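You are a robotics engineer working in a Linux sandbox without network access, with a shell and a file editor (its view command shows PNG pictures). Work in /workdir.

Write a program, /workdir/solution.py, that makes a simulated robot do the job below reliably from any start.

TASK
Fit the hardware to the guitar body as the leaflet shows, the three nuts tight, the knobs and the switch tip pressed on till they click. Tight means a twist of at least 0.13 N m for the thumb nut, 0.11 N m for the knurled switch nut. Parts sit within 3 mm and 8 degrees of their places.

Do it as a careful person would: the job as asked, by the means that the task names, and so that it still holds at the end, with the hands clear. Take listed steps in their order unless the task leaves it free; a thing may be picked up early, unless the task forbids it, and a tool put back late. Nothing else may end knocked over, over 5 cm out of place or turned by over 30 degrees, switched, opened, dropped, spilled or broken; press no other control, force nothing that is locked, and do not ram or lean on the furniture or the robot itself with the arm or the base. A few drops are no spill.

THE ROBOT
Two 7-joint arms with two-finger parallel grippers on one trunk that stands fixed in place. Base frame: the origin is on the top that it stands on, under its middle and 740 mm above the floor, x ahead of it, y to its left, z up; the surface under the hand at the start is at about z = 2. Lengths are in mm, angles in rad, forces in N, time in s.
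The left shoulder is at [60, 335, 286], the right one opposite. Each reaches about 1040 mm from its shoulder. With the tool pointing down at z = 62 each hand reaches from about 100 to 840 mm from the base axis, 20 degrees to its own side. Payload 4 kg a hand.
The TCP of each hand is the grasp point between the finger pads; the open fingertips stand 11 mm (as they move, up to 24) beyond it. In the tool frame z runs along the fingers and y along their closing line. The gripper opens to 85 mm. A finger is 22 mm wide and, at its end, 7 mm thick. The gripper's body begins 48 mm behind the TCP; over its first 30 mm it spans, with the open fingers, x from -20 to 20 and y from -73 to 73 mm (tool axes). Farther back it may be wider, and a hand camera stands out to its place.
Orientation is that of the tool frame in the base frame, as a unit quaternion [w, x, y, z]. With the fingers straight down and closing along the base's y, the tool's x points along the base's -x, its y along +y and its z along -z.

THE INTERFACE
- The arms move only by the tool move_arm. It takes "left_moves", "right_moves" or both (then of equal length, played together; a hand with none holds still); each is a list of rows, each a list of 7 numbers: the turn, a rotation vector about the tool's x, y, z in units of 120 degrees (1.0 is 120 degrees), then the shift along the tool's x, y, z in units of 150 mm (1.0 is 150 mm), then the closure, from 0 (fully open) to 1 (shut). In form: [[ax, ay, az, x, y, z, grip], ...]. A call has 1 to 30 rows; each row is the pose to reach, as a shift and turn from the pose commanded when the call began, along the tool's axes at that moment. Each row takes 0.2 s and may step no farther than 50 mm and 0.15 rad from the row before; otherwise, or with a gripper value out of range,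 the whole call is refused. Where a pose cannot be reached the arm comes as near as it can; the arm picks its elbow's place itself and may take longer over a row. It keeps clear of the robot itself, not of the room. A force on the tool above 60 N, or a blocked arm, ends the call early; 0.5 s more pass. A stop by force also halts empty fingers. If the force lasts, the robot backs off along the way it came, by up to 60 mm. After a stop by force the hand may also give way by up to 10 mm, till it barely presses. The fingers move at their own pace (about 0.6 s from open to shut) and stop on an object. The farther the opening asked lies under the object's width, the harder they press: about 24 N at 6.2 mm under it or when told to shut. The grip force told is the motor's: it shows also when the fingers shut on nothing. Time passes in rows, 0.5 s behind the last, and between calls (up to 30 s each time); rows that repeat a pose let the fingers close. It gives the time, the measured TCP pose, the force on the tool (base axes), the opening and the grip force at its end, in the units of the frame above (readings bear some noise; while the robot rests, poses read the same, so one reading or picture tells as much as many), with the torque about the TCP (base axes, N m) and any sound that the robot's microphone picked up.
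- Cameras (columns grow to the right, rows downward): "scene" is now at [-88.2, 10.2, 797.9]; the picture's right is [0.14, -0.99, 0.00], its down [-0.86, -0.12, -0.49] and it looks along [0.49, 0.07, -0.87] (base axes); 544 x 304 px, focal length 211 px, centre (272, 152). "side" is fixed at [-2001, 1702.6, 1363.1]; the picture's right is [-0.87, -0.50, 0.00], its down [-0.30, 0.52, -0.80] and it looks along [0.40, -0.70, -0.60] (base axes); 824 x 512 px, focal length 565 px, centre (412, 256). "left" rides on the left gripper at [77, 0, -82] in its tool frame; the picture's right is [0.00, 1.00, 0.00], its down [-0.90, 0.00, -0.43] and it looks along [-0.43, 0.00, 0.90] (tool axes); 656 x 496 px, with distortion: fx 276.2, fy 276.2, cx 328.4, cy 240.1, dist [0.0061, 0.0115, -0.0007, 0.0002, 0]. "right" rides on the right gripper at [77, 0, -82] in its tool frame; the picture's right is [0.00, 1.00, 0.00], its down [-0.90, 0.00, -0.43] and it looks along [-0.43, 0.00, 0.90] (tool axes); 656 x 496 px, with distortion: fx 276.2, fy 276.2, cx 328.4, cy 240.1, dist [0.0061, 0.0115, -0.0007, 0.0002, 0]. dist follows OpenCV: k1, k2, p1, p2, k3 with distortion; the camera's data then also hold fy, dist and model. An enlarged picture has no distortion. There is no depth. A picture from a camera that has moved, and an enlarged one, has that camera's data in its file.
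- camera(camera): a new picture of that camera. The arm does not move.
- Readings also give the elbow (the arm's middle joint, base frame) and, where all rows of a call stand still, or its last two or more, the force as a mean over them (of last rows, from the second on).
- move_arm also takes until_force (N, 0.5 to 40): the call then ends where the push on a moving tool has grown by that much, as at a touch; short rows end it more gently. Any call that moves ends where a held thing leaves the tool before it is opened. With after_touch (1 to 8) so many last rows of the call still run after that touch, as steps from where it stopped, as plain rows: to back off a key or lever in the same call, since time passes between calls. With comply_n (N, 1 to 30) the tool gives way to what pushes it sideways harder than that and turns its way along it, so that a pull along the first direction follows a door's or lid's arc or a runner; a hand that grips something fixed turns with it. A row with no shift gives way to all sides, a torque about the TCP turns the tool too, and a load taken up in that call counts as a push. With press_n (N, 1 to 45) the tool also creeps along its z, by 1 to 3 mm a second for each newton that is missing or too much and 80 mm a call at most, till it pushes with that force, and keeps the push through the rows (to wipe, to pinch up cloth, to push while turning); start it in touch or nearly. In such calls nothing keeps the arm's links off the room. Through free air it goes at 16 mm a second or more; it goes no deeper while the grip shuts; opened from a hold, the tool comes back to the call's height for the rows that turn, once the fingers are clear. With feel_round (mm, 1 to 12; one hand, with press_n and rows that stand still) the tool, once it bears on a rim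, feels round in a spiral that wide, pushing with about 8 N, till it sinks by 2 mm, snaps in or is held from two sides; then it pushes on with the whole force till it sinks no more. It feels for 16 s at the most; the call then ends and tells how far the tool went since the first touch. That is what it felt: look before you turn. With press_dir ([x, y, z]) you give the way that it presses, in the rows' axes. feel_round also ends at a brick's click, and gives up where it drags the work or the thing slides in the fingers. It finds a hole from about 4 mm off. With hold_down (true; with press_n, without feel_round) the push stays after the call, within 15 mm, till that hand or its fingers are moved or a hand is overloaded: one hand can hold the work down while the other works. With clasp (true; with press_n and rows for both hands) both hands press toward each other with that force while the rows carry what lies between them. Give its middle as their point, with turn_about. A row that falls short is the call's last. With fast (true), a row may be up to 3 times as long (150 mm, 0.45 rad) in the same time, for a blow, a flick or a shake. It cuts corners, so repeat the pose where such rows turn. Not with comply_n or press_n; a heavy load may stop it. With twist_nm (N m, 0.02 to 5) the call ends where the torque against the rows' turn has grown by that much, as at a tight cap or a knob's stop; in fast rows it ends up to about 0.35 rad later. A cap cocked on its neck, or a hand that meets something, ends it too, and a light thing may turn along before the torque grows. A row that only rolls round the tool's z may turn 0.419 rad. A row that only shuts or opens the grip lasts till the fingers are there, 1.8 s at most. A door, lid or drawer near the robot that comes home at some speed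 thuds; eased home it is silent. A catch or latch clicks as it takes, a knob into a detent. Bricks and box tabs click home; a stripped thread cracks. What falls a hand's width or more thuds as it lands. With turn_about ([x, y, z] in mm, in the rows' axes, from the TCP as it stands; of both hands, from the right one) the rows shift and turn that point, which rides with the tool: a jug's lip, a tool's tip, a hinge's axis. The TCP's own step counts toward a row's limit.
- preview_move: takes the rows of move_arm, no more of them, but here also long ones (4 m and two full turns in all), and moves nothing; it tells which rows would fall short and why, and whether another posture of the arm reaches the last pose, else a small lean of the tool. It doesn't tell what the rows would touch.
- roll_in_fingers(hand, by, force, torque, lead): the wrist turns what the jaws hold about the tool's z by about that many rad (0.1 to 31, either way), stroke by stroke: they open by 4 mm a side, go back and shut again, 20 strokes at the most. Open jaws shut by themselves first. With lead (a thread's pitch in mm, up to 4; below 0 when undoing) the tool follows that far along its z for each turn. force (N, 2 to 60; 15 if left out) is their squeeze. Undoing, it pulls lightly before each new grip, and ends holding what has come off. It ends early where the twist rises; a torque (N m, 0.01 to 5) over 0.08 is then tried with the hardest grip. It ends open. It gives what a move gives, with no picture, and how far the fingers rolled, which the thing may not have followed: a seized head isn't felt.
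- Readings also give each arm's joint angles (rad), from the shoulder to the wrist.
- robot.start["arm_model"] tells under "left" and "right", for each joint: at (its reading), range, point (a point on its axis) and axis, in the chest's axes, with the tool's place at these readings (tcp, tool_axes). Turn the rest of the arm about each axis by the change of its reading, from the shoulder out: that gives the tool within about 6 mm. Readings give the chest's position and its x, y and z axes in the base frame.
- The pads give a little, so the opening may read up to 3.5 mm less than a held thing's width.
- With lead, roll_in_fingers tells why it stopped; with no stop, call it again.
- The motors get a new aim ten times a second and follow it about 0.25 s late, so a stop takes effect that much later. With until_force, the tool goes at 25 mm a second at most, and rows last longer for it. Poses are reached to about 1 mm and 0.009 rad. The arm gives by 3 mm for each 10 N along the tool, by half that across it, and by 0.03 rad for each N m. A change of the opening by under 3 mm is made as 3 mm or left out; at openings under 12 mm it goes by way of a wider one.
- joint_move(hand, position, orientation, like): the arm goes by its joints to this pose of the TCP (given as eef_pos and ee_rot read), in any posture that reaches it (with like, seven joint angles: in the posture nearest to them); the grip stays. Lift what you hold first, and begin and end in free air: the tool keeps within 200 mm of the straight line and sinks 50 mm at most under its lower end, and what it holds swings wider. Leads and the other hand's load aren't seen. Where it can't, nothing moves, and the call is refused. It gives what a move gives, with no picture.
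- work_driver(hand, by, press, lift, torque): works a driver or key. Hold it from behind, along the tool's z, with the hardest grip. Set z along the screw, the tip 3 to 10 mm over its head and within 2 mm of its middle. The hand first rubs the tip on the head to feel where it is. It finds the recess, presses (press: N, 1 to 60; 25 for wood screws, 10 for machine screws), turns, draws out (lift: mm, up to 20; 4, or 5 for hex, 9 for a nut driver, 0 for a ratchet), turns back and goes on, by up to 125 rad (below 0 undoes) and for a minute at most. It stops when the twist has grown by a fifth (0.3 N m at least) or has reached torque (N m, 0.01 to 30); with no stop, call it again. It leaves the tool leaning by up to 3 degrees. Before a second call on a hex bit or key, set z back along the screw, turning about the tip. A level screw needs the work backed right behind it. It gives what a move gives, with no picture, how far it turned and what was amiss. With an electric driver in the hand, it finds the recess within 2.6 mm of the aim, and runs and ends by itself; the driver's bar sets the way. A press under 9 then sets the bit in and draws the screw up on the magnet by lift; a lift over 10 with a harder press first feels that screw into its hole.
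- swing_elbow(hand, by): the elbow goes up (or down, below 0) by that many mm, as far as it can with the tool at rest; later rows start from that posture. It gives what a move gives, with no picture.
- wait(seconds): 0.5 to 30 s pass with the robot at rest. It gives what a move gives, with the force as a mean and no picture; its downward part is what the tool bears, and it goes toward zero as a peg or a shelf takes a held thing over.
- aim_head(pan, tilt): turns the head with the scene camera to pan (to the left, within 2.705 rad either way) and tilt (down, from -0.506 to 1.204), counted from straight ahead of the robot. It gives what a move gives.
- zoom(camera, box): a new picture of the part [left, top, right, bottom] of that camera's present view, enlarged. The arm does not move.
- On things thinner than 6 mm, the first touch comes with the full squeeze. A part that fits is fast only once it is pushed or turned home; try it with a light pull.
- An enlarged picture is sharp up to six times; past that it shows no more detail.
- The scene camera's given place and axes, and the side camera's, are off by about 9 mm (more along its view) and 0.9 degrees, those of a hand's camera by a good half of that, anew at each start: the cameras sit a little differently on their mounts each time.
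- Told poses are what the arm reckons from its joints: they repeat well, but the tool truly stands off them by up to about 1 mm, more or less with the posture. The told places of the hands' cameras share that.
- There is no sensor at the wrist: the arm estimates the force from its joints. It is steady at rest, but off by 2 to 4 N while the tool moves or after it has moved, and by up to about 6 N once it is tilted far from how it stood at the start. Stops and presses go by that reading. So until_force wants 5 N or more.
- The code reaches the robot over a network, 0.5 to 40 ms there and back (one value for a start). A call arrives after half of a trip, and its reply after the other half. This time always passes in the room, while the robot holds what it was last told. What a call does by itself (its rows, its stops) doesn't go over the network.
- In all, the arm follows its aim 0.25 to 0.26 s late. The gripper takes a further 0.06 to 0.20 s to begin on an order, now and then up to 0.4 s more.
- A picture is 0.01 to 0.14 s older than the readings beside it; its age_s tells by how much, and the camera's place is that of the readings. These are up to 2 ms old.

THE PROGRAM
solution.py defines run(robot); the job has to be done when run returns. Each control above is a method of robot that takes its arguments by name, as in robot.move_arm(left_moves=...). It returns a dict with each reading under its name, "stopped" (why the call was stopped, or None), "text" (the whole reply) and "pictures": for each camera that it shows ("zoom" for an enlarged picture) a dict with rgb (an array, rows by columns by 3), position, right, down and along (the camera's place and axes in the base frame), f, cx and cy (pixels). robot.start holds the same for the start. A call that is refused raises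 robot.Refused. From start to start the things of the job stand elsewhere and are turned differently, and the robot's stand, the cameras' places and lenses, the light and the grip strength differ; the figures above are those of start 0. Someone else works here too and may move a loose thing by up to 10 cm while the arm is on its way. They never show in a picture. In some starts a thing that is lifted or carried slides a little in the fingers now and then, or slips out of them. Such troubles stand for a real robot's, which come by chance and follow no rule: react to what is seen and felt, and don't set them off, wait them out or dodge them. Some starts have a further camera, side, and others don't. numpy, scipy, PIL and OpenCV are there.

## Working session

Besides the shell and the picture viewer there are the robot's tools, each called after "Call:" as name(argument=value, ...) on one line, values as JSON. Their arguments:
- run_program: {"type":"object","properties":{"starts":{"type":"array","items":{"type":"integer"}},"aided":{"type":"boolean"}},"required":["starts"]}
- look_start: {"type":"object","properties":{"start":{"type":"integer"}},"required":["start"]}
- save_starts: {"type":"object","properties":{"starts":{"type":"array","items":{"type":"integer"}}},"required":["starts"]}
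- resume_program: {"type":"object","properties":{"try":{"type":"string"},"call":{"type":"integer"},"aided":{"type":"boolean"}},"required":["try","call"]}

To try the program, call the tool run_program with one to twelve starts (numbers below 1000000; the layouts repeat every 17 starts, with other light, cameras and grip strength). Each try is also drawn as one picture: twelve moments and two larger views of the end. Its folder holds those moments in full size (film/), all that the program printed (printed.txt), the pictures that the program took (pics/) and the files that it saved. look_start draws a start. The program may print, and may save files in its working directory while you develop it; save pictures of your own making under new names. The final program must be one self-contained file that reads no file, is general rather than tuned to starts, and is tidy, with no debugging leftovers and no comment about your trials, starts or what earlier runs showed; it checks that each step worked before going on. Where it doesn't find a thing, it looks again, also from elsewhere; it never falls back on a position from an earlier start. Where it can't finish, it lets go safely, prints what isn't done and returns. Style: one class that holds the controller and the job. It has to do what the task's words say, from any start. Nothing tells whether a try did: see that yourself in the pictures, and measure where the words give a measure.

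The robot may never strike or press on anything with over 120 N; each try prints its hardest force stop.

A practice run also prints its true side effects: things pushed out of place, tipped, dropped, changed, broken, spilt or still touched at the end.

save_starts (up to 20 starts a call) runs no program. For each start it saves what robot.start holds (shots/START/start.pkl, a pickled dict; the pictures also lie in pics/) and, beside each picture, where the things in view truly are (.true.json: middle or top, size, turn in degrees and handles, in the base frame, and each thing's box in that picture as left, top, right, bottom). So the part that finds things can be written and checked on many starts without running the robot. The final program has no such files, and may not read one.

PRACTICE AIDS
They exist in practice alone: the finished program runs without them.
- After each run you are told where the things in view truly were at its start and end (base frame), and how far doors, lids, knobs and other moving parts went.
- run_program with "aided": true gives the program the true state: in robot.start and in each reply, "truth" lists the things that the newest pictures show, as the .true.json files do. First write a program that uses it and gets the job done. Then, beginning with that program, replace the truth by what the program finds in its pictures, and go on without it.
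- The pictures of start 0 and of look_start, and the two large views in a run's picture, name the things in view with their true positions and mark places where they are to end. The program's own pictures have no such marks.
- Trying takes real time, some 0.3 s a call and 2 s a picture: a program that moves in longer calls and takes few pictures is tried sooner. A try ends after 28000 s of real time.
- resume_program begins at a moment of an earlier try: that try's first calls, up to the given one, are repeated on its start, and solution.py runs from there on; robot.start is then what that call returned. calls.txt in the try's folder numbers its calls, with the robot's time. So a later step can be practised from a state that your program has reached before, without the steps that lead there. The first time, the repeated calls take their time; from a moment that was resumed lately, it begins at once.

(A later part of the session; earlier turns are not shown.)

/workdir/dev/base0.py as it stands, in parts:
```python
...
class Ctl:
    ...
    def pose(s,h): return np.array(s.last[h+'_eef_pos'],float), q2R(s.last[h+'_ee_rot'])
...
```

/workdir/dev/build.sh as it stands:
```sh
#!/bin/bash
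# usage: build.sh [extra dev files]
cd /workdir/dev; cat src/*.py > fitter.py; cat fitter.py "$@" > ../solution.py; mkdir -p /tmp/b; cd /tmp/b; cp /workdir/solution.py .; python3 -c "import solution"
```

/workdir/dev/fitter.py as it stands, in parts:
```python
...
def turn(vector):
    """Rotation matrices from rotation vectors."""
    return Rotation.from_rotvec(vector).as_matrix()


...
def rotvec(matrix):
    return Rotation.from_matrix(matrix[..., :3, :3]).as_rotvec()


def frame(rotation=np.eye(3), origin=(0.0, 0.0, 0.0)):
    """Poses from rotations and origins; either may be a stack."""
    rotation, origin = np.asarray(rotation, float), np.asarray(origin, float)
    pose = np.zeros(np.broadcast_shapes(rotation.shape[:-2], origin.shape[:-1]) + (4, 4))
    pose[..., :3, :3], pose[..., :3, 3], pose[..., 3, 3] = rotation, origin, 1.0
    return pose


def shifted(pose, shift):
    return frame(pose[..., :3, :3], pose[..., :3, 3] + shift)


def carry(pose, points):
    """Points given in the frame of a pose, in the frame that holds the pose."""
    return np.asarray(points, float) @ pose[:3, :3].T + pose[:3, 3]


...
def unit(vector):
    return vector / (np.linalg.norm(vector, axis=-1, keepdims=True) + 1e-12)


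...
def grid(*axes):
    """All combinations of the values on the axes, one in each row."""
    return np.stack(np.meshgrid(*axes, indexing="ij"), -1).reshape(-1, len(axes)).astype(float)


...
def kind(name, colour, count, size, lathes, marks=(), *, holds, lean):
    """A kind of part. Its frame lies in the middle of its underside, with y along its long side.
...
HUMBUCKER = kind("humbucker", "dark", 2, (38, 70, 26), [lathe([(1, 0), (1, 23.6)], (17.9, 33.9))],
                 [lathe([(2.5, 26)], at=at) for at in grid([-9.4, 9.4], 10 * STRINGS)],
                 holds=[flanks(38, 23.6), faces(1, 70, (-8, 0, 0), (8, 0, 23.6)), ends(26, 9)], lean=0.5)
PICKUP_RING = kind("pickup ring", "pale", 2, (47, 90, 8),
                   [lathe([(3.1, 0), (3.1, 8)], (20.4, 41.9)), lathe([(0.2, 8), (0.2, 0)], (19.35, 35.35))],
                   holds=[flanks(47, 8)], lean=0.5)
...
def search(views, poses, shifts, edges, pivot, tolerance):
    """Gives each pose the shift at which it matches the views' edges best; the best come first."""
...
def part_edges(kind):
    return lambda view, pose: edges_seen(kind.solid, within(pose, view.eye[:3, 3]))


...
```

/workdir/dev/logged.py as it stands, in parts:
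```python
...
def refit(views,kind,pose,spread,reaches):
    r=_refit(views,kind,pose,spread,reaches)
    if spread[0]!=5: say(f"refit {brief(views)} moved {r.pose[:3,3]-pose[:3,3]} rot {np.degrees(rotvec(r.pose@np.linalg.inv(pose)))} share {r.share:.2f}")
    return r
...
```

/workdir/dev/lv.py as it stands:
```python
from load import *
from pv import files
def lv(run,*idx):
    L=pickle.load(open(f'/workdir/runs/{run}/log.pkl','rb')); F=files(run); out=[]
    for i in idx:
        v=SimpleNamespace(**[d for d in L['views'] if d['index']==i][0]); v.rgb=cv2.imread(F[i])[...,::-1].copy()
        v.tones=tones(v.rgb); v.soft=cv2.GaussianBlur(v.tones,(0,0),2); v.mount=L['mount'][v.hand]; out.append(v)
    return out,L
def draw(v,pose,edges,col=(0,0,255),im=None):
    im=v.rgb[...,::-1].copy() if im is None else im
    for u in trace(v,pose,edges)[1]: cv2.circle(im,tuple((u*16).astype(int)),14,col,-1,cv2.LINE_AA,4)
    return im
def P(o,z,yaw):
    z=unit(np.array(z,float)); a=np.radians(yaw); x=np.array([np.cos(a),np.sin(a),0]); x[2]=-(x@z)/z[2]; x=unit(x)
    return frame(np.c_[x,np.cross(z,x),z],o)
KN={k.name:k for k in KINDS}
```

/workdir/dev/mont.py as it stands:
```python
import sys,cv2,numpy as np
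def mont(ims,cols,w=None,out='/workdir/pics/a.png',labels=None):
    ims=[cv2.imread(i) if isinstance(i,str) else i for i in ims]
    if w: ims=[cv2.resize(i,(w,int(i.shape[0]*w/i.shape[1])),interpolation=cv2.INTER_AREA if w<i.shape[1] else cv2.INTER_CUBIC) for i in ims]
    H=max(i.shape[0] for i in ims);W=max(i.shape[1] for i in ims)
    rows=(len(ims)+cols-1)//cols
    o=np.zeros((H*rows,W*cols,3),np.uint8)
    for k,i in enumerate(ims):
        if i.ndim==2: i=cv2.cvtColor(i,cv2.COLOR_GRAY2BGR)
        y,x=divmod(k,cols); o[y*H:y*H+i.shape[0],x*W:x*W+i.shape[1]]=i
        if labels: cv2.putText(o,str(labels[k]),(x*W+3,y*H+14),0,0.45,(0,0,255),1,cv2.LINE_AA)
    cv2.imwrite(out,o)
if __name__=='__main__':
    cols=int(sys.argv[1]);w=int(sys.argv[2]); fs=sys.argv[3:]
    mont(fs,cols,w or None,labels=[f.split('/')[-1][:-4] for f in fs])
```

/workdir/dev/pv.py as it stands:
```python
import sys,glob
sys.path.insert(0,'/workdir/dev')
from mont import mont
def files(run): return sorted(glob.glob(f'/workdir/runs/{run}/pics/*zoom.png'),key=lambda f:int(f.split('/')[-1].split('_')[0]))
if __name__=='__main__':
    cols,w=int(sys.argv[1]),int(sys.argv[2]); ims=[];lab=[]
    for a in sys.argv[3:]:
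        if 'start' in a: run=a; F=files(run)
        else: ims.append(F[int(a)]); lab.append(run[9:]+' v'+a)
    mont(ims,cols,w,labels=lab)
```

```bash
cd /workdir/runs/013_start0; cut -c1-900 log.txt | head -40
```

```text
q [-0.84, 0.363, 0.456, 1.461, -0.159, 1.356, 0.154] [156.9, 447.0, 677.9] 14.1
swing [-0.84, 0.363, 0.456, 1.461, -0.159, 1.356, 0.154] [156.9, 447.0, 677.9] 14.9 .03, -0.02, 0.01]
right_grip_width: 85.1
right_grasp_force: 0.1
right_joint angles: [0.405, 0.19, -0.316, 1.475, 0.059, 1.485, 2.421]
right_elbow: [133.9, -305.0, 698.9]
chest position: [-0.1, -0.0, 285.9]
chest axes: [[1.0, 0.0, 0.0], [0.0, 1.0, 0.0], [0.0, 0.0, 1.0]]
head pan, tilt: [0.141, 1.054]
swing [0.405, 0.19, -0.316, 1.475, 0.059, 1.485, 2.421] [133.9, -305.0, 698.9] 15.8
q [1.213, 0.735, 0.073, 1.22, -0.054, 1.19, -0.136] [163.9, -67.0, 598.0] 21.9
{'stopped': None, 'text': 'every row is in reach', 'every row is in reach': ''}
-1.2 -60 220/161:'every row is in reach' 190/131:'every row is in reach' 160/101:'every row is in reach' 140/81:'every row is in reach' 120/62:'every row is in reach' 100/43:'right hand would fall short: row 2, 3 (row 2: the arm would '
{'stopped': None, 'text': 'right hand would fall short: row 2, 3 (row 2: the arm would meet the other arm; short by 32.0 mm and 0.0 rad; no clear posture reaches the last pose from here)', 'right hand would fall short': 'row 2, 3 (row 2: the arm would meet the other arm; short by 32.0 mm and 0.0 rad; no clear posture reaches the last pose from here)'}
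-1.2 0 220/143:'every row is in reach' 190/113:'every row is in reach' 160/83:'every row is in reach' 140/63:'every row is in reach' 120/44:'right hand would fall short: row 2, 3 (row 2: the arm would ' 100/25:'right hand would fall short: row 2, 3 (row 2: the arm would '
-1.2 60 220/136:'every row is in reach' 190/108:'every row is in reach' 160/80:'every row is in reach' 140/62:'every row is in reach' 120/47:'right hand would fall short: row 2, 3 (row 2: the arm would ' 100/32:'right hand would fall short: row 2, 3 (row 2: the arm would '
-1.2 120 220/118:'every row is in reach' 190/88:'every row is in reach' 160/58:'right hand would fall short: row 2 (row 2: the arm would mee' 140/38:'right hand would fall short: row 2, 3 (row 2: the arm would ' 120/18:'right hand would fall short: row 2, 3 (row 2: the arm would ' 100/3:'right hand would fall short: row 2, 3 (row 2: the arm would '
-1.2 180 220/143:'every row is in reach' 190/113:'every row is in reach' 160/83:'every row is in reach' 140/63:'every row is in reach' 120/44:'right hand would fall short: row 2, 3 (row 2: the arm would ' 100/25:'right hand would fall short: row 2, 3 (row 2: the arm would '
-0.6 -60 220/158:'every row is in reach' 190/128:'every row is in reach' 160/98:'every row is in reach' 140/78:'every row is in reach' 120/58:'every row is in reach' 100/38:'right hand would fall short: row 2, 3 (row 2: the arm would '
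{'stopped': None, 'text': 'right hand would fall short: row 2, 3 (row 2: the arm would meet the other arm; short by 19.0 mm and 0.0 rad; no clear posture reaches the last pose from here; it does with the tool turned by [0.262, 0.0, 0.0] rad about the base axes)', 'right hand would fall short': 'row 2, 3 (row 2: the arm would meet the other arm; short by 19.0 mm and 0.0 rad; no clear posture reaches the last pose from here; it does with the tool turned by [0.262, 0.0, 0.0] rad about the base axes)'}
-0.6 0 220/159:'every row is in reach' 190/129:'every row is in reach' 160/100:'every row is in reach' 140/80:'every row is in reach' 120/60:'every row is in reach' 100/41:'right hand would fall short: row 2, 3 (row 2: the arm would '
-0.6 60 220/144:'every row is in reach' 190/114:'every row is in reach' 160/84:'every row is in reach' 140/65:'every row is in reach' 120/45:'right hand would fall short: row 2, 3 (row 2: the arm would ' 100/25:'right hand would fall short: row 2, 3 (row 2: the arm would '
-0.6 120 220/125:'every row is in reach' 190/96:'every row is in reach' 160/66:'every row is in reach' 140/46:'right hand would fall short: row 2, 3 (row 2: the arm would ' 120/27:'right hand would fall short: row 2, 3 (row 2: the arm would ' 100/9:'right hand would fall short: row 2, 3 (row 2: the arm would '
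-0.6 180 220/126:'every row is in reach' 190/96:'every row is in reach' 160/66:'every row is in reach' 140/46:'right hand would fall short: row 2, 3 (row 2: the arm would ' 120/27:'right hand would fall short: row 2, 3 (row 2: the arm would ' 100/9:'right hand would fall short: row 2, 3 (row 2: the arm would '
0 -60 220/147:'every row is in reach' 190/117:'every row is in reach' 160/88:'every row is in reach' 140/69:'every row is in reach' 120/50:'right hand would fall short: row 2, 3 (row 2: the arm would ' 100/33:'right hand would fall short: row 2, 3 (row 2: the arm would '
{'stopped': None, 'text': 'right hand would fall short: row 2, 3 (row 2: the arm would meet the other arm; short by 28.0 mm and 0.0 rad; no clear posture reaches the last pose from here; it does with the tool turned by [0.192, 0.192, 0.0] rad about the base axes)', 'right hand would fall short': 'row 2, 3 (row 2: the arm would meet the other arm; short by 28.0 mm and 0.0 rad; no clear posture reaches the last pose from here; it does with the tool turned by [0.192, 0.192, 0.0] rad about the base axes)'}
0 0 220/163:'every row is in reach' 190/133:'every row is in reach' 160/103:'every row is in reach' 140/83:'every row is in reach' 120/63:'right hand would fall short: row 2, 3 (row 2: the arm would ' 100/43:'right hand would fall short: row 2, 3 (row 2: the arm would '
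0 60 220/147:'every row is in reach' 190/117:'every row is in reach' 160/88:'every row is in reach' 140/69:'every row is in reach' 120/50:'right hand would fall short: row 2, 3 (row 2: the arm would ' 100/33:'right hand would fall short: row 2, 3 (row 2: the arm would '
0 120 220/146:'every row is in reach' 190/117:'every row is in reach' 160/88:'every row is in reach' 140/69:'every row is in reach' 120/50:'right hand would fall short: row 2, 3 (row 2: the arm would ' 100/33:'right hand would fall short: row 2, 3 (row 2: the arm would '
0 180 220/119:'every row is in reach' 190/89:'every row is in reach' 160/59:'every row is in reach' 140/39:'right hand would fall short: row 2, 3 (row 2: the arm would ' 120/19:'right hand would fall short: row 2, 3 (row 2: the arm would ' 100/1:'right hand would fall short: row 2, 3 (row 2: the arm would '
0.5 -60 220/145:'right hand would fall short: row 2, 3 (row 2: joint 4 at its' 190/115:'right hand would fall short: row 2, 3 (row 2: joint 4 at its' 160/85:'right hand would fall short: row 2, 3 (row 2: joint 4 at its' 140/65:'right hand would fall short: row 2, 3 (row 2: the arm would ' 120/45:'right hand would fall short: row 2, 3 (row 2: the arm would ' 100/25:'right hand would fall short: row 2, 3 (row 2: the arm would '
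{'stopped': None, 'text': 'right hand would fall short: row 2, 3 (row 2: the arm would meet the other arm; short by 62.0 mm and 0.0 rad; no clear posture reaches the last pose from here; it does with the tool turned by [0.367, 0.367, 0.0] rad about the base axes)', 'right hand would fall short': 'row 2, 3 (row 2: the arm would meet the other arm; short by 62.0 mm and 0.0 rad; no clear posture reaches the last pose from here; it does with the tool turned by [0.367, 0.367, 0.0] rad about the base axes)'}
0.5 0 220/158:'right hand would fall short: row 2, 3 (row 2: joint 4 at its' 190/128:'right hand would fall short: row 2, 3 (row 2: joint 4 at its' 160/98:'right hand would fall short: row 2, 3 (row 2: joint 4 at its' 140/78:'right hand would fall short: row 2, 3 (row 2: the arm would ' 120/58:'right hand would fall short: row 2, 3 (row 2: the arm would ' 100/38:'right hand would fall short: row 2, 3 (row 2: the arm would '
0.5 60 220/159:'right hand would fall short: row 2, 3 (row 2: joint 4 at its' 190/129:'right hand would fall short: row 2, 3 (row 2: joint 4 at its' 160/99:'right hand would fall short: row 2, 3 (row 2: joint 4 at its' 140/79:'right hand would fall short: row 2, 3 (row 2: the arm would ' 120/59:'right hand would fall short: row 2, 3 (row 2: the arm would ' 100/39:'right hand would fall short: row 2, 3 (row 2: the arm would '
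0.5 120 220/145:'right hand would fall short: row 2, 3 (row 2: joint 4 at its' 190/115:'right hand would fall short: row 2, 3 (row 2: joint 4 at its' 160/85:'right hand would fall short: row 2, 3 (row 2: joint 4 at its' 140/65:'right hand would fall short: row 2, 3 (row 2: the arm would ' 120/45:'right hand would fall short: row 2, 3 (row 2: the arm would ' 100/25:'right hand would fall short: row 2, 3 (row 2: the arm would '
0.5 180 220/126:'right hand would fall short: row 2, 3 (row 2: joint 4 at its' 190/96:'right hand would fall short: row 2, 3 (row 2: joint 4 at its' 160/66:'right hand would fall short: row 2, 3 (row 2: joint 4 at its' 140/46:'right hand would fall short: row 2, 3 (row 2: the arm would ' 120/26:'right hand would fall short: row 2, 3 (row 2: the arm would ' 100/6:'right hand would fall short: row 2, 3 (row 2: the arm would '
t 25.1
```

```bash
cd /workdir/runs; sed -n '/^attempt/,$p' 012_start0/log.txt | grep -vE "^ *(find_pose|support|seat_of|= \{part|pick \[|plan |take_stock|examine)" | cut -c1-210 | head -130
```

```text
attempt [step0] #293 cpu140
  stuck at <[ 558.48 -248.37  280.  ] z[ 0.01  0.01 -1.  ] yaw-36.62> [0.789, 1.159, 2.002, 1.339, 1.902, -2.051, -3.06] 0.08, 0.13, 0.02]|right_grip_width: 84.8|right_grasp_force: 0.0|right_joint angles: [0.78
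  unwind [right] #297 cpu141
   #299 joint_move right [right [415.383 -273.151 360.] [0. 0.997 0.079 -0.] [-0.159 0.15 0 1.5 0 1.5 0]] -> t789.6 [415.2, -273.4, 359.4] F[1.1, 0.3, -0.8] M[-0.1, 0.26, 0.05] w84.8 STOP=None {}
      TEXT 
  FLY the arm fell short of its goal <[ 564.47 -281.1    90.62] z[ 0.01  0.01 -1.  ] yaw-50.42> strain 0.09697995737180717
  !! the arm fell short of its goal
 !! the arm fell short of its goal
attempt [step0] #300 cpu141
  pic v120 right at [ 564. -279.   90.] tilt1 aimerr [-0.49  1.85 -0.33] q[-0.2  0.8 -0.5  1.6  0.4  0.9  1.8]
  refit [v120] moved [ 0.19 -0.44 -0.32] rot [-0.59  0.22 -0.01] share 0.91
  #304 move_arm right [8.] -> t801.2 [565.7, -280.9, 37.4] F[0.5, -0.6, 2.3] M[0.09, 0.24, 0.07] w49.9 STOP=None {}
   width 38.1 inhand <[-0.    0.   37.54] z[ 0.  0. -1.] yaw90.00>
 insert [right step0] #306 cpu142
  locate_place [right step0] #308 cpu142
   pic v121 right at [294. -29. 149.] tilt0 aimerr [ 0.36 -0.03 -0.02] q[ 0.8  0.4 -0.1  2.   0.1  0.8 -1. ]
   pic v122 right at [293.  78. 148.] tilt0 aimerr [-0.47  0.07 -0.59] q[ 1.   0.5 -0.1  1.7  0.1  0.9 -1.1]
   = <[365.03  24.42  44.85] z[ 0. -0.  1.] yaw-89.92>
  check_grip [right] #313 cpu142
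   pic v123 right at [366.  25. 103.] tilt0 aimerr [0.6  0.55 0.48] q[ 0.8  0.6 -0.1  1.7  0.1  0.8 -0.9]
   refit [v123] moved [-0.2   0.02  0.15] rot [-0.07 -0.51  0.08] share 0.79
   refit [v123] moved [-0.28  0.02  0.09] rot [-0.07 -0.51  0.08] share 0.79
   refit [v123] moved [-1.72 -0.42  0.9 ] rot [ 0.63 -2.58  0.61] share 0.52
    inhand <[-0.2   0.02 37.69] z[ 0.01 -0.   -1.  ] yaw90.08> TRUE [366.0, 25.0, 79.0] yaw-90.0 T0 z[66.0, 93.0] est [365.55  24.93  78.19]
  #316 move_arm right [8.] -> t825.2 [364.6, 23.9, 69.9] F[-1.6, 0.2, 0.0] M[-0.01, 0.19, 0.04] w38.1 STOP=None {}
  = <[365.03  24.42  44.85] z[ 0. -0.  1.] yaw-89.92>
 inspect [right step0 <[365.03  24.42  44.85] z[ 0. -0.  1.] yaw-89.92>] #318 cpu142
  pic v124 right at [292.  77. 139.] tilt1 aimerr [-0.33 -0.68 -0.37] q[ 1.   0.6 -0.1  1.7  0.1  0.9 -1.1]
  pic v125 right at [293. -29. 139.] tilt1 aimerr [0.08 0.05 0.43] q[ 0.8  0.4 -0.1  2.   0.1  0.8 -1. ]
  refit [v124 v125] moved [ 0.03 -0.34  0.27] rot [ 0.22 -0.23 -0.01] share 0.80
  refit [v124 v125] moved [ 0.03 -0.36 -2.73] rot [ 0.18 -0.23 -0.  ] share 0.80
  refit [v124 v125] moved [ 0.05 -0.33 -5.72] rot [ 0.24 -0.25  0.01] share 0.80
  refit [v124 v125] moved [ 1.39 -0.97 -2.87] rot [-1.42 -1.48  0.09] share 0.36
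  refit [v124 v125] moved [-0.51 -0.15 -1.78] rot [ 0.58  1.25 -0.32] share 0.32
  refit [v124 v125] moved [-1.55  0.33 -1.92] rot [ 0.84  3.43 -1.06] share 0.27
  = True
   inspected [0.802 [0.36 0.03 0.27] 0.005] TRUE [365.0, 24.0, 45.0] yaw-90.0 T0 z[32.0, 58.0] home [365.03  24.42  43.85]
 = True
attempt [step1] #322 cpu143
  stuck at <[ 191.24 -283.26  193.45] z[ 0.23 -0.15 -0.96] yaw51.68> [1.852, 0.798, 0.782, 1.25, -0.393, 1.059, -2.044] 11, 0.09, 0.08]|right_grip_width: 85.1|right_grasp_force: 0.1|right_joint angles: [-0.627,
  unwind [left] #327 cpu143
   #329 joint_move left [left [254.409 27.07 360.] [-0. 0.878 -0.479 -0.] [1. 0.15 0 1.5 0 1.5 0]] -> t862.4 [254.3, 27.4, 360.2] F[0.4, 0.0, 1.1] M[-0.13, -0.06, -0.11] w85.1 STOP=None {}
      TEXT 
  FLY the arm fell short of its goal <[ 191.91 -282.34   94.81] z[ 0.24 -0.16 -0.96] yaw51.96> strain 0.9262189579917776
  !! the arm fell short of its goal
 !! the arm fell short of its goal
attempt [step1] #330 cpu143
  pic v126 left at [ 192. -281.   93.] tilt17 aimerr [ 0.15  1.1  -1.62] q[ 1.7  0.8  0.4  1.4 -0.1  0.8 -2.3]
  refit [v126] moved [-0.21 -1.31 -0.67] rot [-0.22  0.8  -0.27] share 0.82
  #334 move_arm left [8.] -> t874.0 [204.8, -293.4, 43.3] F[1.1, -0.1, 1.9] M[-0.09, 0.29, 0.11] w82.4 STOP=None {}
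   width 70.1 inhand <[ 2.05  0.   30.9 ] z[-0.17 -0.   -0.98] yaw-180.00>
 insert [left step1] #336 cpu144
  locate_place [left step1] #337 cpu144
   pic v127 left at [313. -19. 159.] tilt10 aimerr [ 0.78  0.51 -0.24] q[ 0.7  0.6 -0.4  1.6  0.3  1.1  0.3]
   pic v128 left at [405.   6. 148.] tilt0 aimerr [ 0.28 -0.32 -0.48] q[ 0.5  0.6 -0.4  1.6  0.3  1.   0.4]
   = <[365.14  23.82  45.13] z[ 0. -0.  1.] yaw-90.01>
  check_grip [left] #342 cpu144
   pic v129 left at [364. -77.  95.] tilt10 aimerr [-1.11  0.31 -0.59] q[ 0.8  0.8 -0.3  1.4  0.4  1.1  0.3]
   refit [v129] moved [-0.82  0.03  0.82] rot [-0.01 -0.36  0.01] share 0.31
   refit [v129] moved [0.13 0.07 0.07] rot [-0.27  2.44 -0.16] share 0.48
   refit [v129] moved [-0.82 -0.05  1.4 ] rot [-0.17  1.78 -0.11] share 0.57
    inhand <[15.26 -0.05 33.44] z[-0.74 -0.   -0.67] yaw179.70> TRUE [364.0, -73.0, 70.0] yaw-90.0 T1 z[57.0, 84.0] est [364.08 -78.47  70.  ]
  #346 move_arm left [8.] -> t904.6 [365.8, -60.4, 71.6] F[-1.5, -0.5, 3.0] M[-0.11, 0.35, 0.26] w70.1 STOP=None {}
  = <[365.14  23.82  45.13] z[ 0. -0.  1.] yaw-90.01>
 inspect [left step1 <[365.14  23.82  45.13] z[ 0. -0.  1.] yaw-90.01>] #348 cpu144
  pic v130 left at [327. -67. 133.] tilt9 aimerr [ 0.7  -0.31  0.37] q[ 1.1  0.7  0.2  1.5 -0.1  1.1 -1.9]
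  pic v131 left at [ 294. -127.  140.] tilt0 aimerr [0.45 0.06 0.5 ] q[ 1.1  0.6 -0.1  1.5  0.   1.  -1.1]
  refit [v130 v131] moved [-0.25 -2.39  3.49] rot [-2.11  0.68 -0.06] share 0.37
  refit [v130 v131] moved [ 0.1  -2.01  2.17] rot [-2.19  0.23  0.1 ] share 0.38
  refit [v130 v131] moved [ 0.38 -1.78  0.13] rot [-2.23 -1.11  0.35] share 0.37
  refit [v130 v131] moved [ 0.46 -1.02  0.33] rot [-2.91 -1.37 -0.04] share 0.33
  refit [v130 v131] moved [-0.3  -0.36  0.25] rot [-2.62  0.97 -0.11] share 0.36
  refit [v130 v131] moved [ 0.13  0.04 -1.23] rot [-2.76  0.08 -0.04] share 0.36
  = True
   inspected [0.382 [2.01 0.1  5.17] 0.038] TRUE [365.0, -80.0, 53.0] yaw90.0 T29 z[32.0, 73.0] home [365.11 -74.18  44.12]
 = True
attempt [step2] #352 cpu145
  pic v132 right at [ 444. -426.   64.] tilt12 aimerr [ 0.35  0.28 -1.93] q[-0.2  0.6  0.3  2.  -0.5  0.8 -0.3]
  refit [v132] moved [ 0.15  0.09 -0.07] rot [ 0.37 -0.15  0.01] share 0.89
  #358 move_arm right [8.] -> t933.5 [445.3, -424.4, 31.1] F[-0.1, -1.3, 0.6] M[0.1, 0.02, 0.11] w59.2 STOP=None {}
   width 47.2 inhand <[-0.    0.   20.98] z[ 0. -0. -1.] yaw-90.00>
 insert [right step2] #360 cpu145
  locate_place [right step2] #361 cpu145
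   pic v133 right at [293. -29. 150.] tilt0 aimerr [-0.58 -0.5   1.55] q[ 0.9  0.4  0.   2.  -0.   0.8 -0.9]
   pic v134 right at [293.  77. 149.] tilt0 aimerr [-0.46 -0.2  -0.15] q[ 1.1  0.5  0.1  1.7 -0.   0.9 -1. ]
   = <[365.16  23.99  44.96] z[ 0. -0.  1.] yaw-89.91>
  check_grip [right] #366 cpu145
   pic v135 right at [365.  25.  94.] tilt0 aimerr [0.13 0.54 0.49] q[ 0.9  0.6  0.1  1.7 -0.   0.8 -0.8]
   refit [v135] moved [-0.18  0.09  0.11] rot [-1.17 -0.22  0.28] share 0.85
   refit [v135] moved [-0.26  0.09  0.05] rot [-1.17 -0.22  0.28] share 0.85
   refit [v135] moved [ 0.3   0.1  -1.56] rot [-1.19  4.19  0.18] share 0.65
    inhand <[-0.18  0.09 21.09] z[ 0.   -0.02 -1.  ] yaw-89.72> TRUE [365.0, 24.0, 78.0] yaw90.0 T1 z[74.0, 83.0] est [365.16  24.57  77.33]
  #369 move_arm right [8.] -> t954.0 [365.0, 23.7, 68.3] F[-0.5, -0.6, 0.7] M[0.18, 0.17, -0.02] w47.2 STOP=None {}
  = <[365.16  23.99  44.96] z[ 0. -0.  1.] yaw-89.91>
 inspect [right step2 <[365.16  23.99  44.96] z[ 0. -0.  1.] yaw-89.91>] #371 cpu146
  pic v136 right at [293.  75. 145.] tilt1 aimerr [ 0.64  0.31 -0.05] q[ 1.1  0.5  0.   1.7 -0.   0.9 -1. ]
  pic v137 right at [293. -32. 143.] tilt1 aimerr [-1.06 -0.44 -0.86] q[ 0.9  0.4  0.   2.  -0.   0.8 -0.9]
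  refit [v136 v137] moved [-0.3   0.35 -0.25] rot [-0.36 -0.22 -0.15] share 0.75
  refit [v136 v137] moved [-0.29  0.35 -3.25] rot [-0.38 -0.23 -0.15] share 0.74
  refit [v136 v137] moved [-0.19  0.48 -2.06] rot [ 3.4  -6.08  0.24] share 0.39
  refit [v136 v137] moved [-0.37  0.27 -0.89] rot [-0.96  0.1  -0.02] share 0.50
  = True
   inspected [0.745 [-0.35 -0.29 -0.25] 0.007] TRUE [365.0, 24.0, 50.0] yaw90.0 T0 z[46.0, 54.0] home [365.16  23.99  48.96]
 = True
attempt [step3] #375 cpu146
  pic v138 right at [ 360. -259.   77.] tilt0 aimerr [-0.71  0.4  -0.  ] q[-0.   0.4 -0.3  2.3  0.3  0.5  1. ]
  refit [v138] moved [0.01 0.01 0.06] rot [ 0.17 -0.06 -0.05] share 0.93
  #379 move_arm right [8.] -> t970.1 [360.9, -259.7, 41.3] F[-0.1, -0.3, 0.5] M[0.02, 0.04, 0.21] w59.2 STOP=None {}
   width 46.7 inhand <[ 0.    0.   23.98] z[-0. -0. -1.] yaw90.00>
 insert [right step3] #381 cpu146
  locate_place [right step3] #382 cpu146
   pic v139 right at [ 294. -127.  148.] tilt0 aimerr [-0.02  0.12 -1.14] q[ 0.8  0.2  0.1  2.2 -0.   0.7 -0.7]
   pic v140 right at [294. -20. 149.] tilt0 aimerr [ 0.14 -0.02  0.24] q[ 1.   0.4  0.   1.9 -0.   0.8 -0.9]
   = <[365.09  24.15  46.38] z[ 0. -0.  1.] yaw-89.96>
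  #387 move_arm right [] -> t983.9 [345.9, -60.3, 110.8] F[0.8, -0.2, -0.6] M[-0.06, 0.28, 0.05] w0.0 STOP=stopped in row 3 (right hand): the held thing left the tool; the commanded pose is now the measured one
     TEXT right joints allow a turn about the tool's z of: [3.491, -4.887] | stopped in row 3 (right hand): the held thing left the tool; the commanded pose is now the measured one
  FLY it slipped out of the fingers <[365.15 -73.85  98.35] z[-0.  0. -1.] yaw0.04> strain 0.0697294209681647
  !! it slipped out of the fingers
 !! it slipped out of the fingers
attempt [step3] #387 cpu147
  pic v141 right at [340. -61. 256.] tilt0 aimerr [-0.39 -0.81  0.53] q[ 0.8  0.2  0.   1.7 -0.   1.2 -0.7]
  pic v142 right at [205. -94. 233.] tilt9 aimerr [-0.45  0.81 -0.45] q[ 0.9 -0.1 -0.2  2.2  0.   0.9 -0. ]
    pic v143 right at [311. -27. 146.] tilt9 aimerr [-0.39  0.19 -0.39] q[ 0.8  0.3 -0.1  2.1  0.1  0.6  0.1]
    pic v144 right at [ 295. -111.  142.] tilt8 aimerr [0.29 0.11 0.26] q[ 0.7  0.2 -0.   2.3 -0.   0.5  0. ]
    = {kind=pickup ring pose=<[324.16 -13.89  52.78] z[-0.05 -0.15  0.99] yaw120.11> merit=375.728 share=0.84}
  pic v145 right at [328. -18. 109.] tilt9 aimerr [-0.2  -0.18 -0.46] q[ 0.8  0.4 -0.   2.1 -0.1  0.5 -0.2]
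  refit [v145] moved [-0.19  0.23 -0.18] rot [ 0.06 -0.05 -0.1 ] share 0.93
  #399 move_arm right [8.] -> t1002.9 [326.7, -14.5, 74.6] F[0.8, -1.0, -1.0] M[0.09, 0.16, 0.14] w59.2 STOP=None {}
   width 47.2 inhand <[-4.   -0.   20.98] z[ 0.  0. -1.] yaw-90.00>
 insert [right step3] #401 cpu150
```

```bash
cd /workdir/runs; sed -n '/^ insert \[right step3\] #401/,$p' 012_start0/log.txt | grep -vE "^ *(find_pose|support|seat_of|= \{part|pick \[|plan |take_stock|examine)" | cut -c1-260 | head -40; cd ../dev; python3 pv.py 4 330 012_start0 123 129 135 148 012_start7 139 145 151 136
```

```text
 insert [right step3] #401 cpu150
  locate_place [right step3] #402 cpu150
   pic v146 right at [ 294. -127.  148.] tilt0 aimerr [ 0.83  0.31 -0.2 ] q[ 0.9  0.2  0.2  2.2 -0.1  0.7 -0.6]
   pic v147 right at [293. -20. 150.] tilt0 aimerr [-0.61  0.3   1.05] q[ 1.   0.4  0.2  1.9 -0.1  0.8 -0.8]
   = <[365.15  24.03  46.27] z[ 0. -0.  1.] yaw-90.06>
  check_grip [right] #407 cpu151
   pic v148 right at [369. -75.  94.] tilt0 aimerr [ 0.2  -0.64 -0.98] q[ 0.8  0.5  0.2  2.  -0.1  0.7 -0.6]
   refit [v148] moved [-0.47  0.13  3.31] rot [ 0.14 -2.47 -0.35] share 0.47
   refit [v148] moved [-2.93 -0.05  4.54] rot [ 0.79 -2.   -0.18] share 0.85
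   refit [v148] moved [-2.3   0.35  2.99] rot [ 0.07 -2.49 -0.89] share 0.50
    inhand <[-3.71 -0.05 27.76] z[-0.07  0.01 -1.  ] yaw-90.17> TRUE [365.0, -75.0, 72.0] yaw90.0 T4 z[64.0, 79.0] est [365.31 -74.54  70.48]
  #410 move_arm right [8.] -> t1019.3 [370.1, -73.2, 83.6] F[-0.8, -0.1, 0.5] M[-0.11, 0.06, 0.1] w46.7 STOP=stopped in row 9 (right hand): the force on the tool changed by as much as was asked; the commanded pose now lies on the row's line, as far along as th
     TEXT right joints allow a turn about the tool's z of: [3.491, -4.887] | stopped in row 9 (right hand): the force on the tool changed by as much as was asked; the commanded pose now lies on the row's line, as far along as the tool got
  bear_down [right 10. 3] #410 cpu151
   #411 move_arm right [10. [0.07 -0.01 0.997] 3] -> t1031.2 [372.3, -86.0, 96.1] F[1.9, 2.0, 5.5] M[0.07, 0.29, -0.09] w4.0 STOP=None {'the right tool went since the first touch': [2.0, -13.2, 12.8]}
      TEXT right joints allow a turn about the tool's z of: [3.491, -4.887] | the right tool went since the first touch: [2.0, -13.2, 12.8]
   !! it slipped out of the fingers
  !! it slipped out of the fingers
 !! it slipped out of the fingers
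attempt [step3] #411 cpu151
  stuck at <[383.26 -98.42 264.76] z[-0.06 -0.01 -1.  ] yaw-1.62> [0.724, 0.291, 0.169, 1.653, -0.08, 1.26, -0.562] .02, 0.17, -0.03]|right_grip_width: 85.1|right_grasp_force: 0.1|right_joint angles: [0.724, 0.291, 0.169, 1.653, -0.08, 1.26, -0.562]|right_elbo
  unwind [right] #413 cpu151
   #415 joint_move right [right [357.256 -127.073 360.] [0. 0.956 0.295 -0.] [-0.599 0.15 0 1.5 0 1.5 0]] -> t1039.1 [356.9, -127.1, 360.2] F[0.8, 0.0, -0.8] M[-0.06, 0.35, -0.09] w85.1 STOP=None {}
      TEXT 
  FLY the arm fell short of its goal <[383.13 -83.52 255.62] z[-0.07 -0.01 -1.  ] yaw-0.25> strain 0.0630176112206585
  !! the arm fell short of its goal
 !! the arm fell short of its goal
attempt [step3] #416 cpu151
  pic v149 right at [ 114. -575.  310.] tilt0 aimerr [ 0.29  0.18 -1.32] q[-0.9 -0.1  0.4  2.   0.1  1.3  0.9]
  pic v150 right at [ 357. -561.  297.] tilt9 aimerr [ 0.   -0.72 -0.98] q[-0.6  0.1  0.1  1.8 -0.1  1.1  0.4]
  pic v151 right at [ 358. -360.  298.] tilt9 aimerr [0.21 0.24 0.18] q[-0.3 -0.1 -0.2  2.   0.   1.1 -0.3]
  pic v152 right at [ 113. -421.  295.] tilt17 aimerr [-0.18  0.16  0.97] q[-0.7 -0.3  0.3  2.2  0.   1.5  0.3]
  pic v153 right at [ 145. -114.  315.] tilt9 aimerr [ 0.11 -0.68 -0.84] q[-0.1 -0.1 -1.2  1.9 -0.1  1.5 -2. ]
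  pic v154 right at [ 406. -152.  304.] tilt0 aimerr [ 0.38 -0.55  0.23] q[-0.3  0.4 -1.1  1.6  0.3  1.4 -1.9]
  pic v155 right at [404.  51. 304.] tilt0 aimerr [-0.81  0.35  0.77] q[ 0.4  0.6 -0.9  1.2  0.5  1.5 -2.2]
  pic v156 right at [100. -17. 291.] tilt9 aimerr [ 0.1  -0.55  0.45] q[-0.2  0.2 -1.8  2.   0.3  1.1 -2.1]
  pic v157 right at [103. 182. 292.] tilt9 aimerr [-0.72 -0.3   0.05] q[ 0.9  0.6 -1.   1.4  0.6  1.3 -2.3]
  pic v158 right at [375. 188. 288.] tilt9 aimerr [ 0.45 -0.23 -1.3 ] q[ 0.6  0.8 -1.   1.   0.7  1.5 -1.8]
  pic v159 right at [425. 361. 269.] tilt34 aimerr [-0.16  0.7  -0.39] q[ 0.7  1.  -1.1  0.9  1.1  1.  -0.9]
  pic v160 right at [197. 413. 292.] tilt34 aimerr [ 0.65 -0.53  0.44] q[ 1.   0.9 -1.2  1.   1.1  1.1 -0.5]
```

View /workdir/pics/a.png

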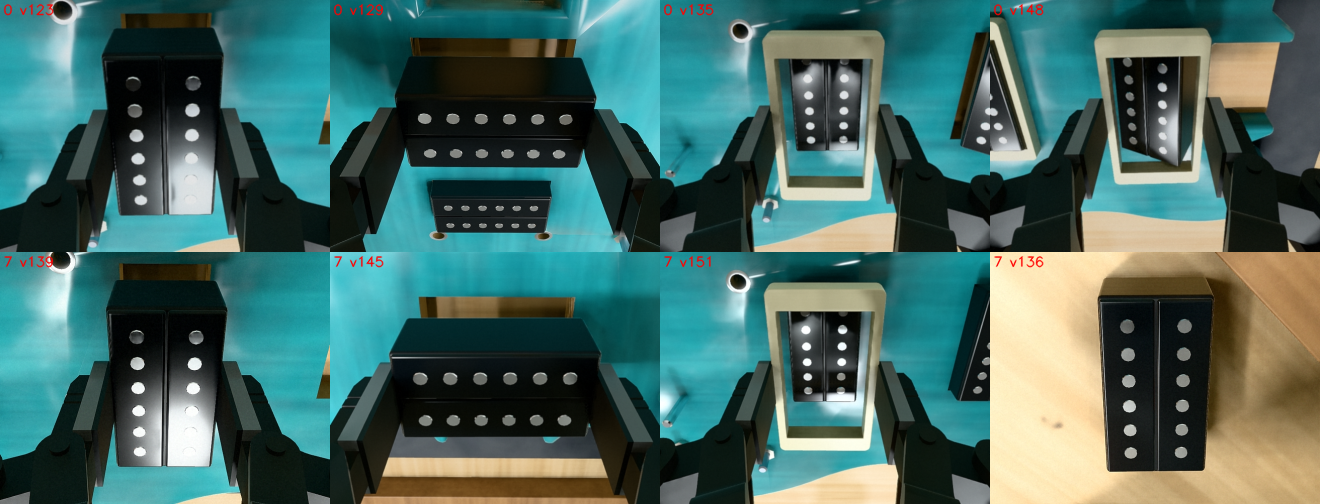

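```bash
cd /workdir/dev; export OMP_NUM_THREADS=1 OPENBLAS_NUM_THREADS=1; ./build.sh logged.py; cat load.py | head -20; cat > tslide.py <<'E'
from lv import *
import time
np.set_printoptions(precision=2,suppress=True,linewidth=200)
def in_fingers(view,kind,pose):
    reaches=[1.5, 0.9, 0.5, 0.3, 0.25]
    seen = refit([view], kind, pose, [0.6, 0.2, 1.2, 0.01, 0.03, 0.006], reaches)
    middle = carry(pose, kind.middle)
    ray = unit((middle - view.eye[:3, 3]) * [1, 0, 1])
    angle, depth = grid(np.radians(np.arange(-24, 25, 4)), np.arange(-4, 13, 2.5)).T
    poses = frame(turn(angle[:, None] * [0, 1, 0]), middle + depth[:, None] * ray) @ shifted(pose, -middle)
    shifts = np.arange(-12, 12.1, 0.6)[:, None] * np.cross(ray, [0, 1, 0])
    c=[refit([view], kind, guess, [2, 0.2, 4, 0.01, 0.1, 0.006], reaches) for guess in search([view], poses, shifts, part_edges(kind), kind.middle, 0.6)[:4]]
    for s in [seen]+c: print('   ',round(s.share,2),round(s.merit),carry(s.pose,kind.middle)-middle,np.degrees(rotvec(s.pose@np.linalg.inv(pose))))
for run,i,k,p in [('012_start0',129,HUMBUCKER,P([2.05,0,30.9],[-.17,0,-.98],-180)),('012_start0',148,PICKUP_RING,P([-4,0,20.98],[0,0,-1],-90)),('012_start0',123,HUMBUCKER,P([0,0,37.54],[0,0,-1],90)),('012_start7',145,HUMBUCKER,P([0,0,31.07],[0,0,-1],-180)),('012_start7',151,PICKUP_RING,P([0,0,23.98],[0,0,-1],-90))]:
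    v=lv(run,i)[0][0]; v.eye=v.mount; t=time.time(); print(run,i); in_fingers(v,k,p); print(time.time()-t)
E
python3 tslide.py
```

```text
import sys,glob,pickle,cv2,numpy as np,importlib,time
sys.path.insert(0,'/workdir/dev')
from mont import mont
import fitter
from fitter import *
np.set_printoptions(precision=2, suppress=True, linewidth=200)
def load(run,kinds=None):
    log,truth=pickle.load(open(f'/workdir/runs/{run}/log.pkl','rb'))
    fs=sorted(glob.glob(f'/workdir/runs/{run}/pics/*zoom.png'),key=lambda f:int(f.split('/')[-1].split('_')[0]))
    out=[]
    for tag,i,d in log:
        if kinds and tag[0] not in kinds: continue
        v=SimpleNamespace(**d); v.tag=tag; v.rgb=cv2.imread(fs[i])[...,::-1].copy(); v.eye=v.tool@CAMERA_MOUNT; out.append(v)
    return out,truth
012_start0 129
    0.31 3 [-0.78  0.03  0.81] [-0.01 -0.21  0.01]
    0.71 184 [0.45 0.03 7.25] [-0.07 -1.09 -0.07]
    0.71 184 [0.45 0.03 7.24] [-0.07 -1.09 -0.07]
    0.71 185 [0.45 0.03 7.25] [-0.05 -1.08 -0.06]
    0.71 184 [0.45 0.03 7.25] [-0.06 -1.09 -0.06]
0.3387167453765869
012_start0 148
    0.47 104 [-0.28  0.12  3.29] [ 0.19 -2.47 -0.31]
    0.85 322 [-0.   0.   6.8] [ 0.79  3.99 -0.15]
    0.85 322 [0.01 0.   6.79] [ 0.8   4.   -0.14]
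    0.85 321 [0.01 0.   6.78] [ 0.79  4.01 -0.14]
    0.85 322 [0.   0.   6.79] [ 0.8   3.99 -0.15]
0.3209857940673828
012_start0 123
    0.79 203 [-0.09  0.    0.16] [-0.07 -0.51  0.08]
    0.79 202 [-0.09  0.    0.16] [-0.06 -0.52  0.08]
    0.79 202 [-0.08  0.01  0.16] [-0.07 -0.51  0.08]
    0.79 204 [-0.09  0.    0.16] [-0.06 -0.51  0.08]
    0.79 203 [-0.09  0.    0.16] [-0.07 -0.52  0.08]
0.32512855529785156
012_start7 145
    0.76 210 [ 0.73 -0.06 -0.77] [ 0.55 -1.7   0.06]
    0.76 210 [ 0.75 -0.05 -0.8 ] [ 0.56 -1.71  0.08]
    0.76 210 [ 0.74 -0.06 -0.79] [ 0.55 -1.71  0.06]
    0.75 208 [ 0.75 -0.06 -0.8 ] [ 0.55 -1.7   0.07]
    0.76 209 [ 0.74 -0.05 -0.79] [ 0.56 -1.71  0.08]
0.3244600296020508
012_start7 151
    0.87 343 [ 0.52  0.04 -0.1 ] [-0.14  0.13 -0.11]
    0.87 343 [ 0.54  0.04 -0.12] [-0.14  0.12 -0.11]
    0.87 343 [ 0.54  0.04 -0.11] [-0.14  0.12 -0.11]
    0.87 343 [ 0.52  0.04 -0.1 ] [-0.15  0.13 -0.11]
    0.64 207 [ 2.75  0.03 -0.53] [-0.33 -1.5  -0.15]
0.3361032009124756
```

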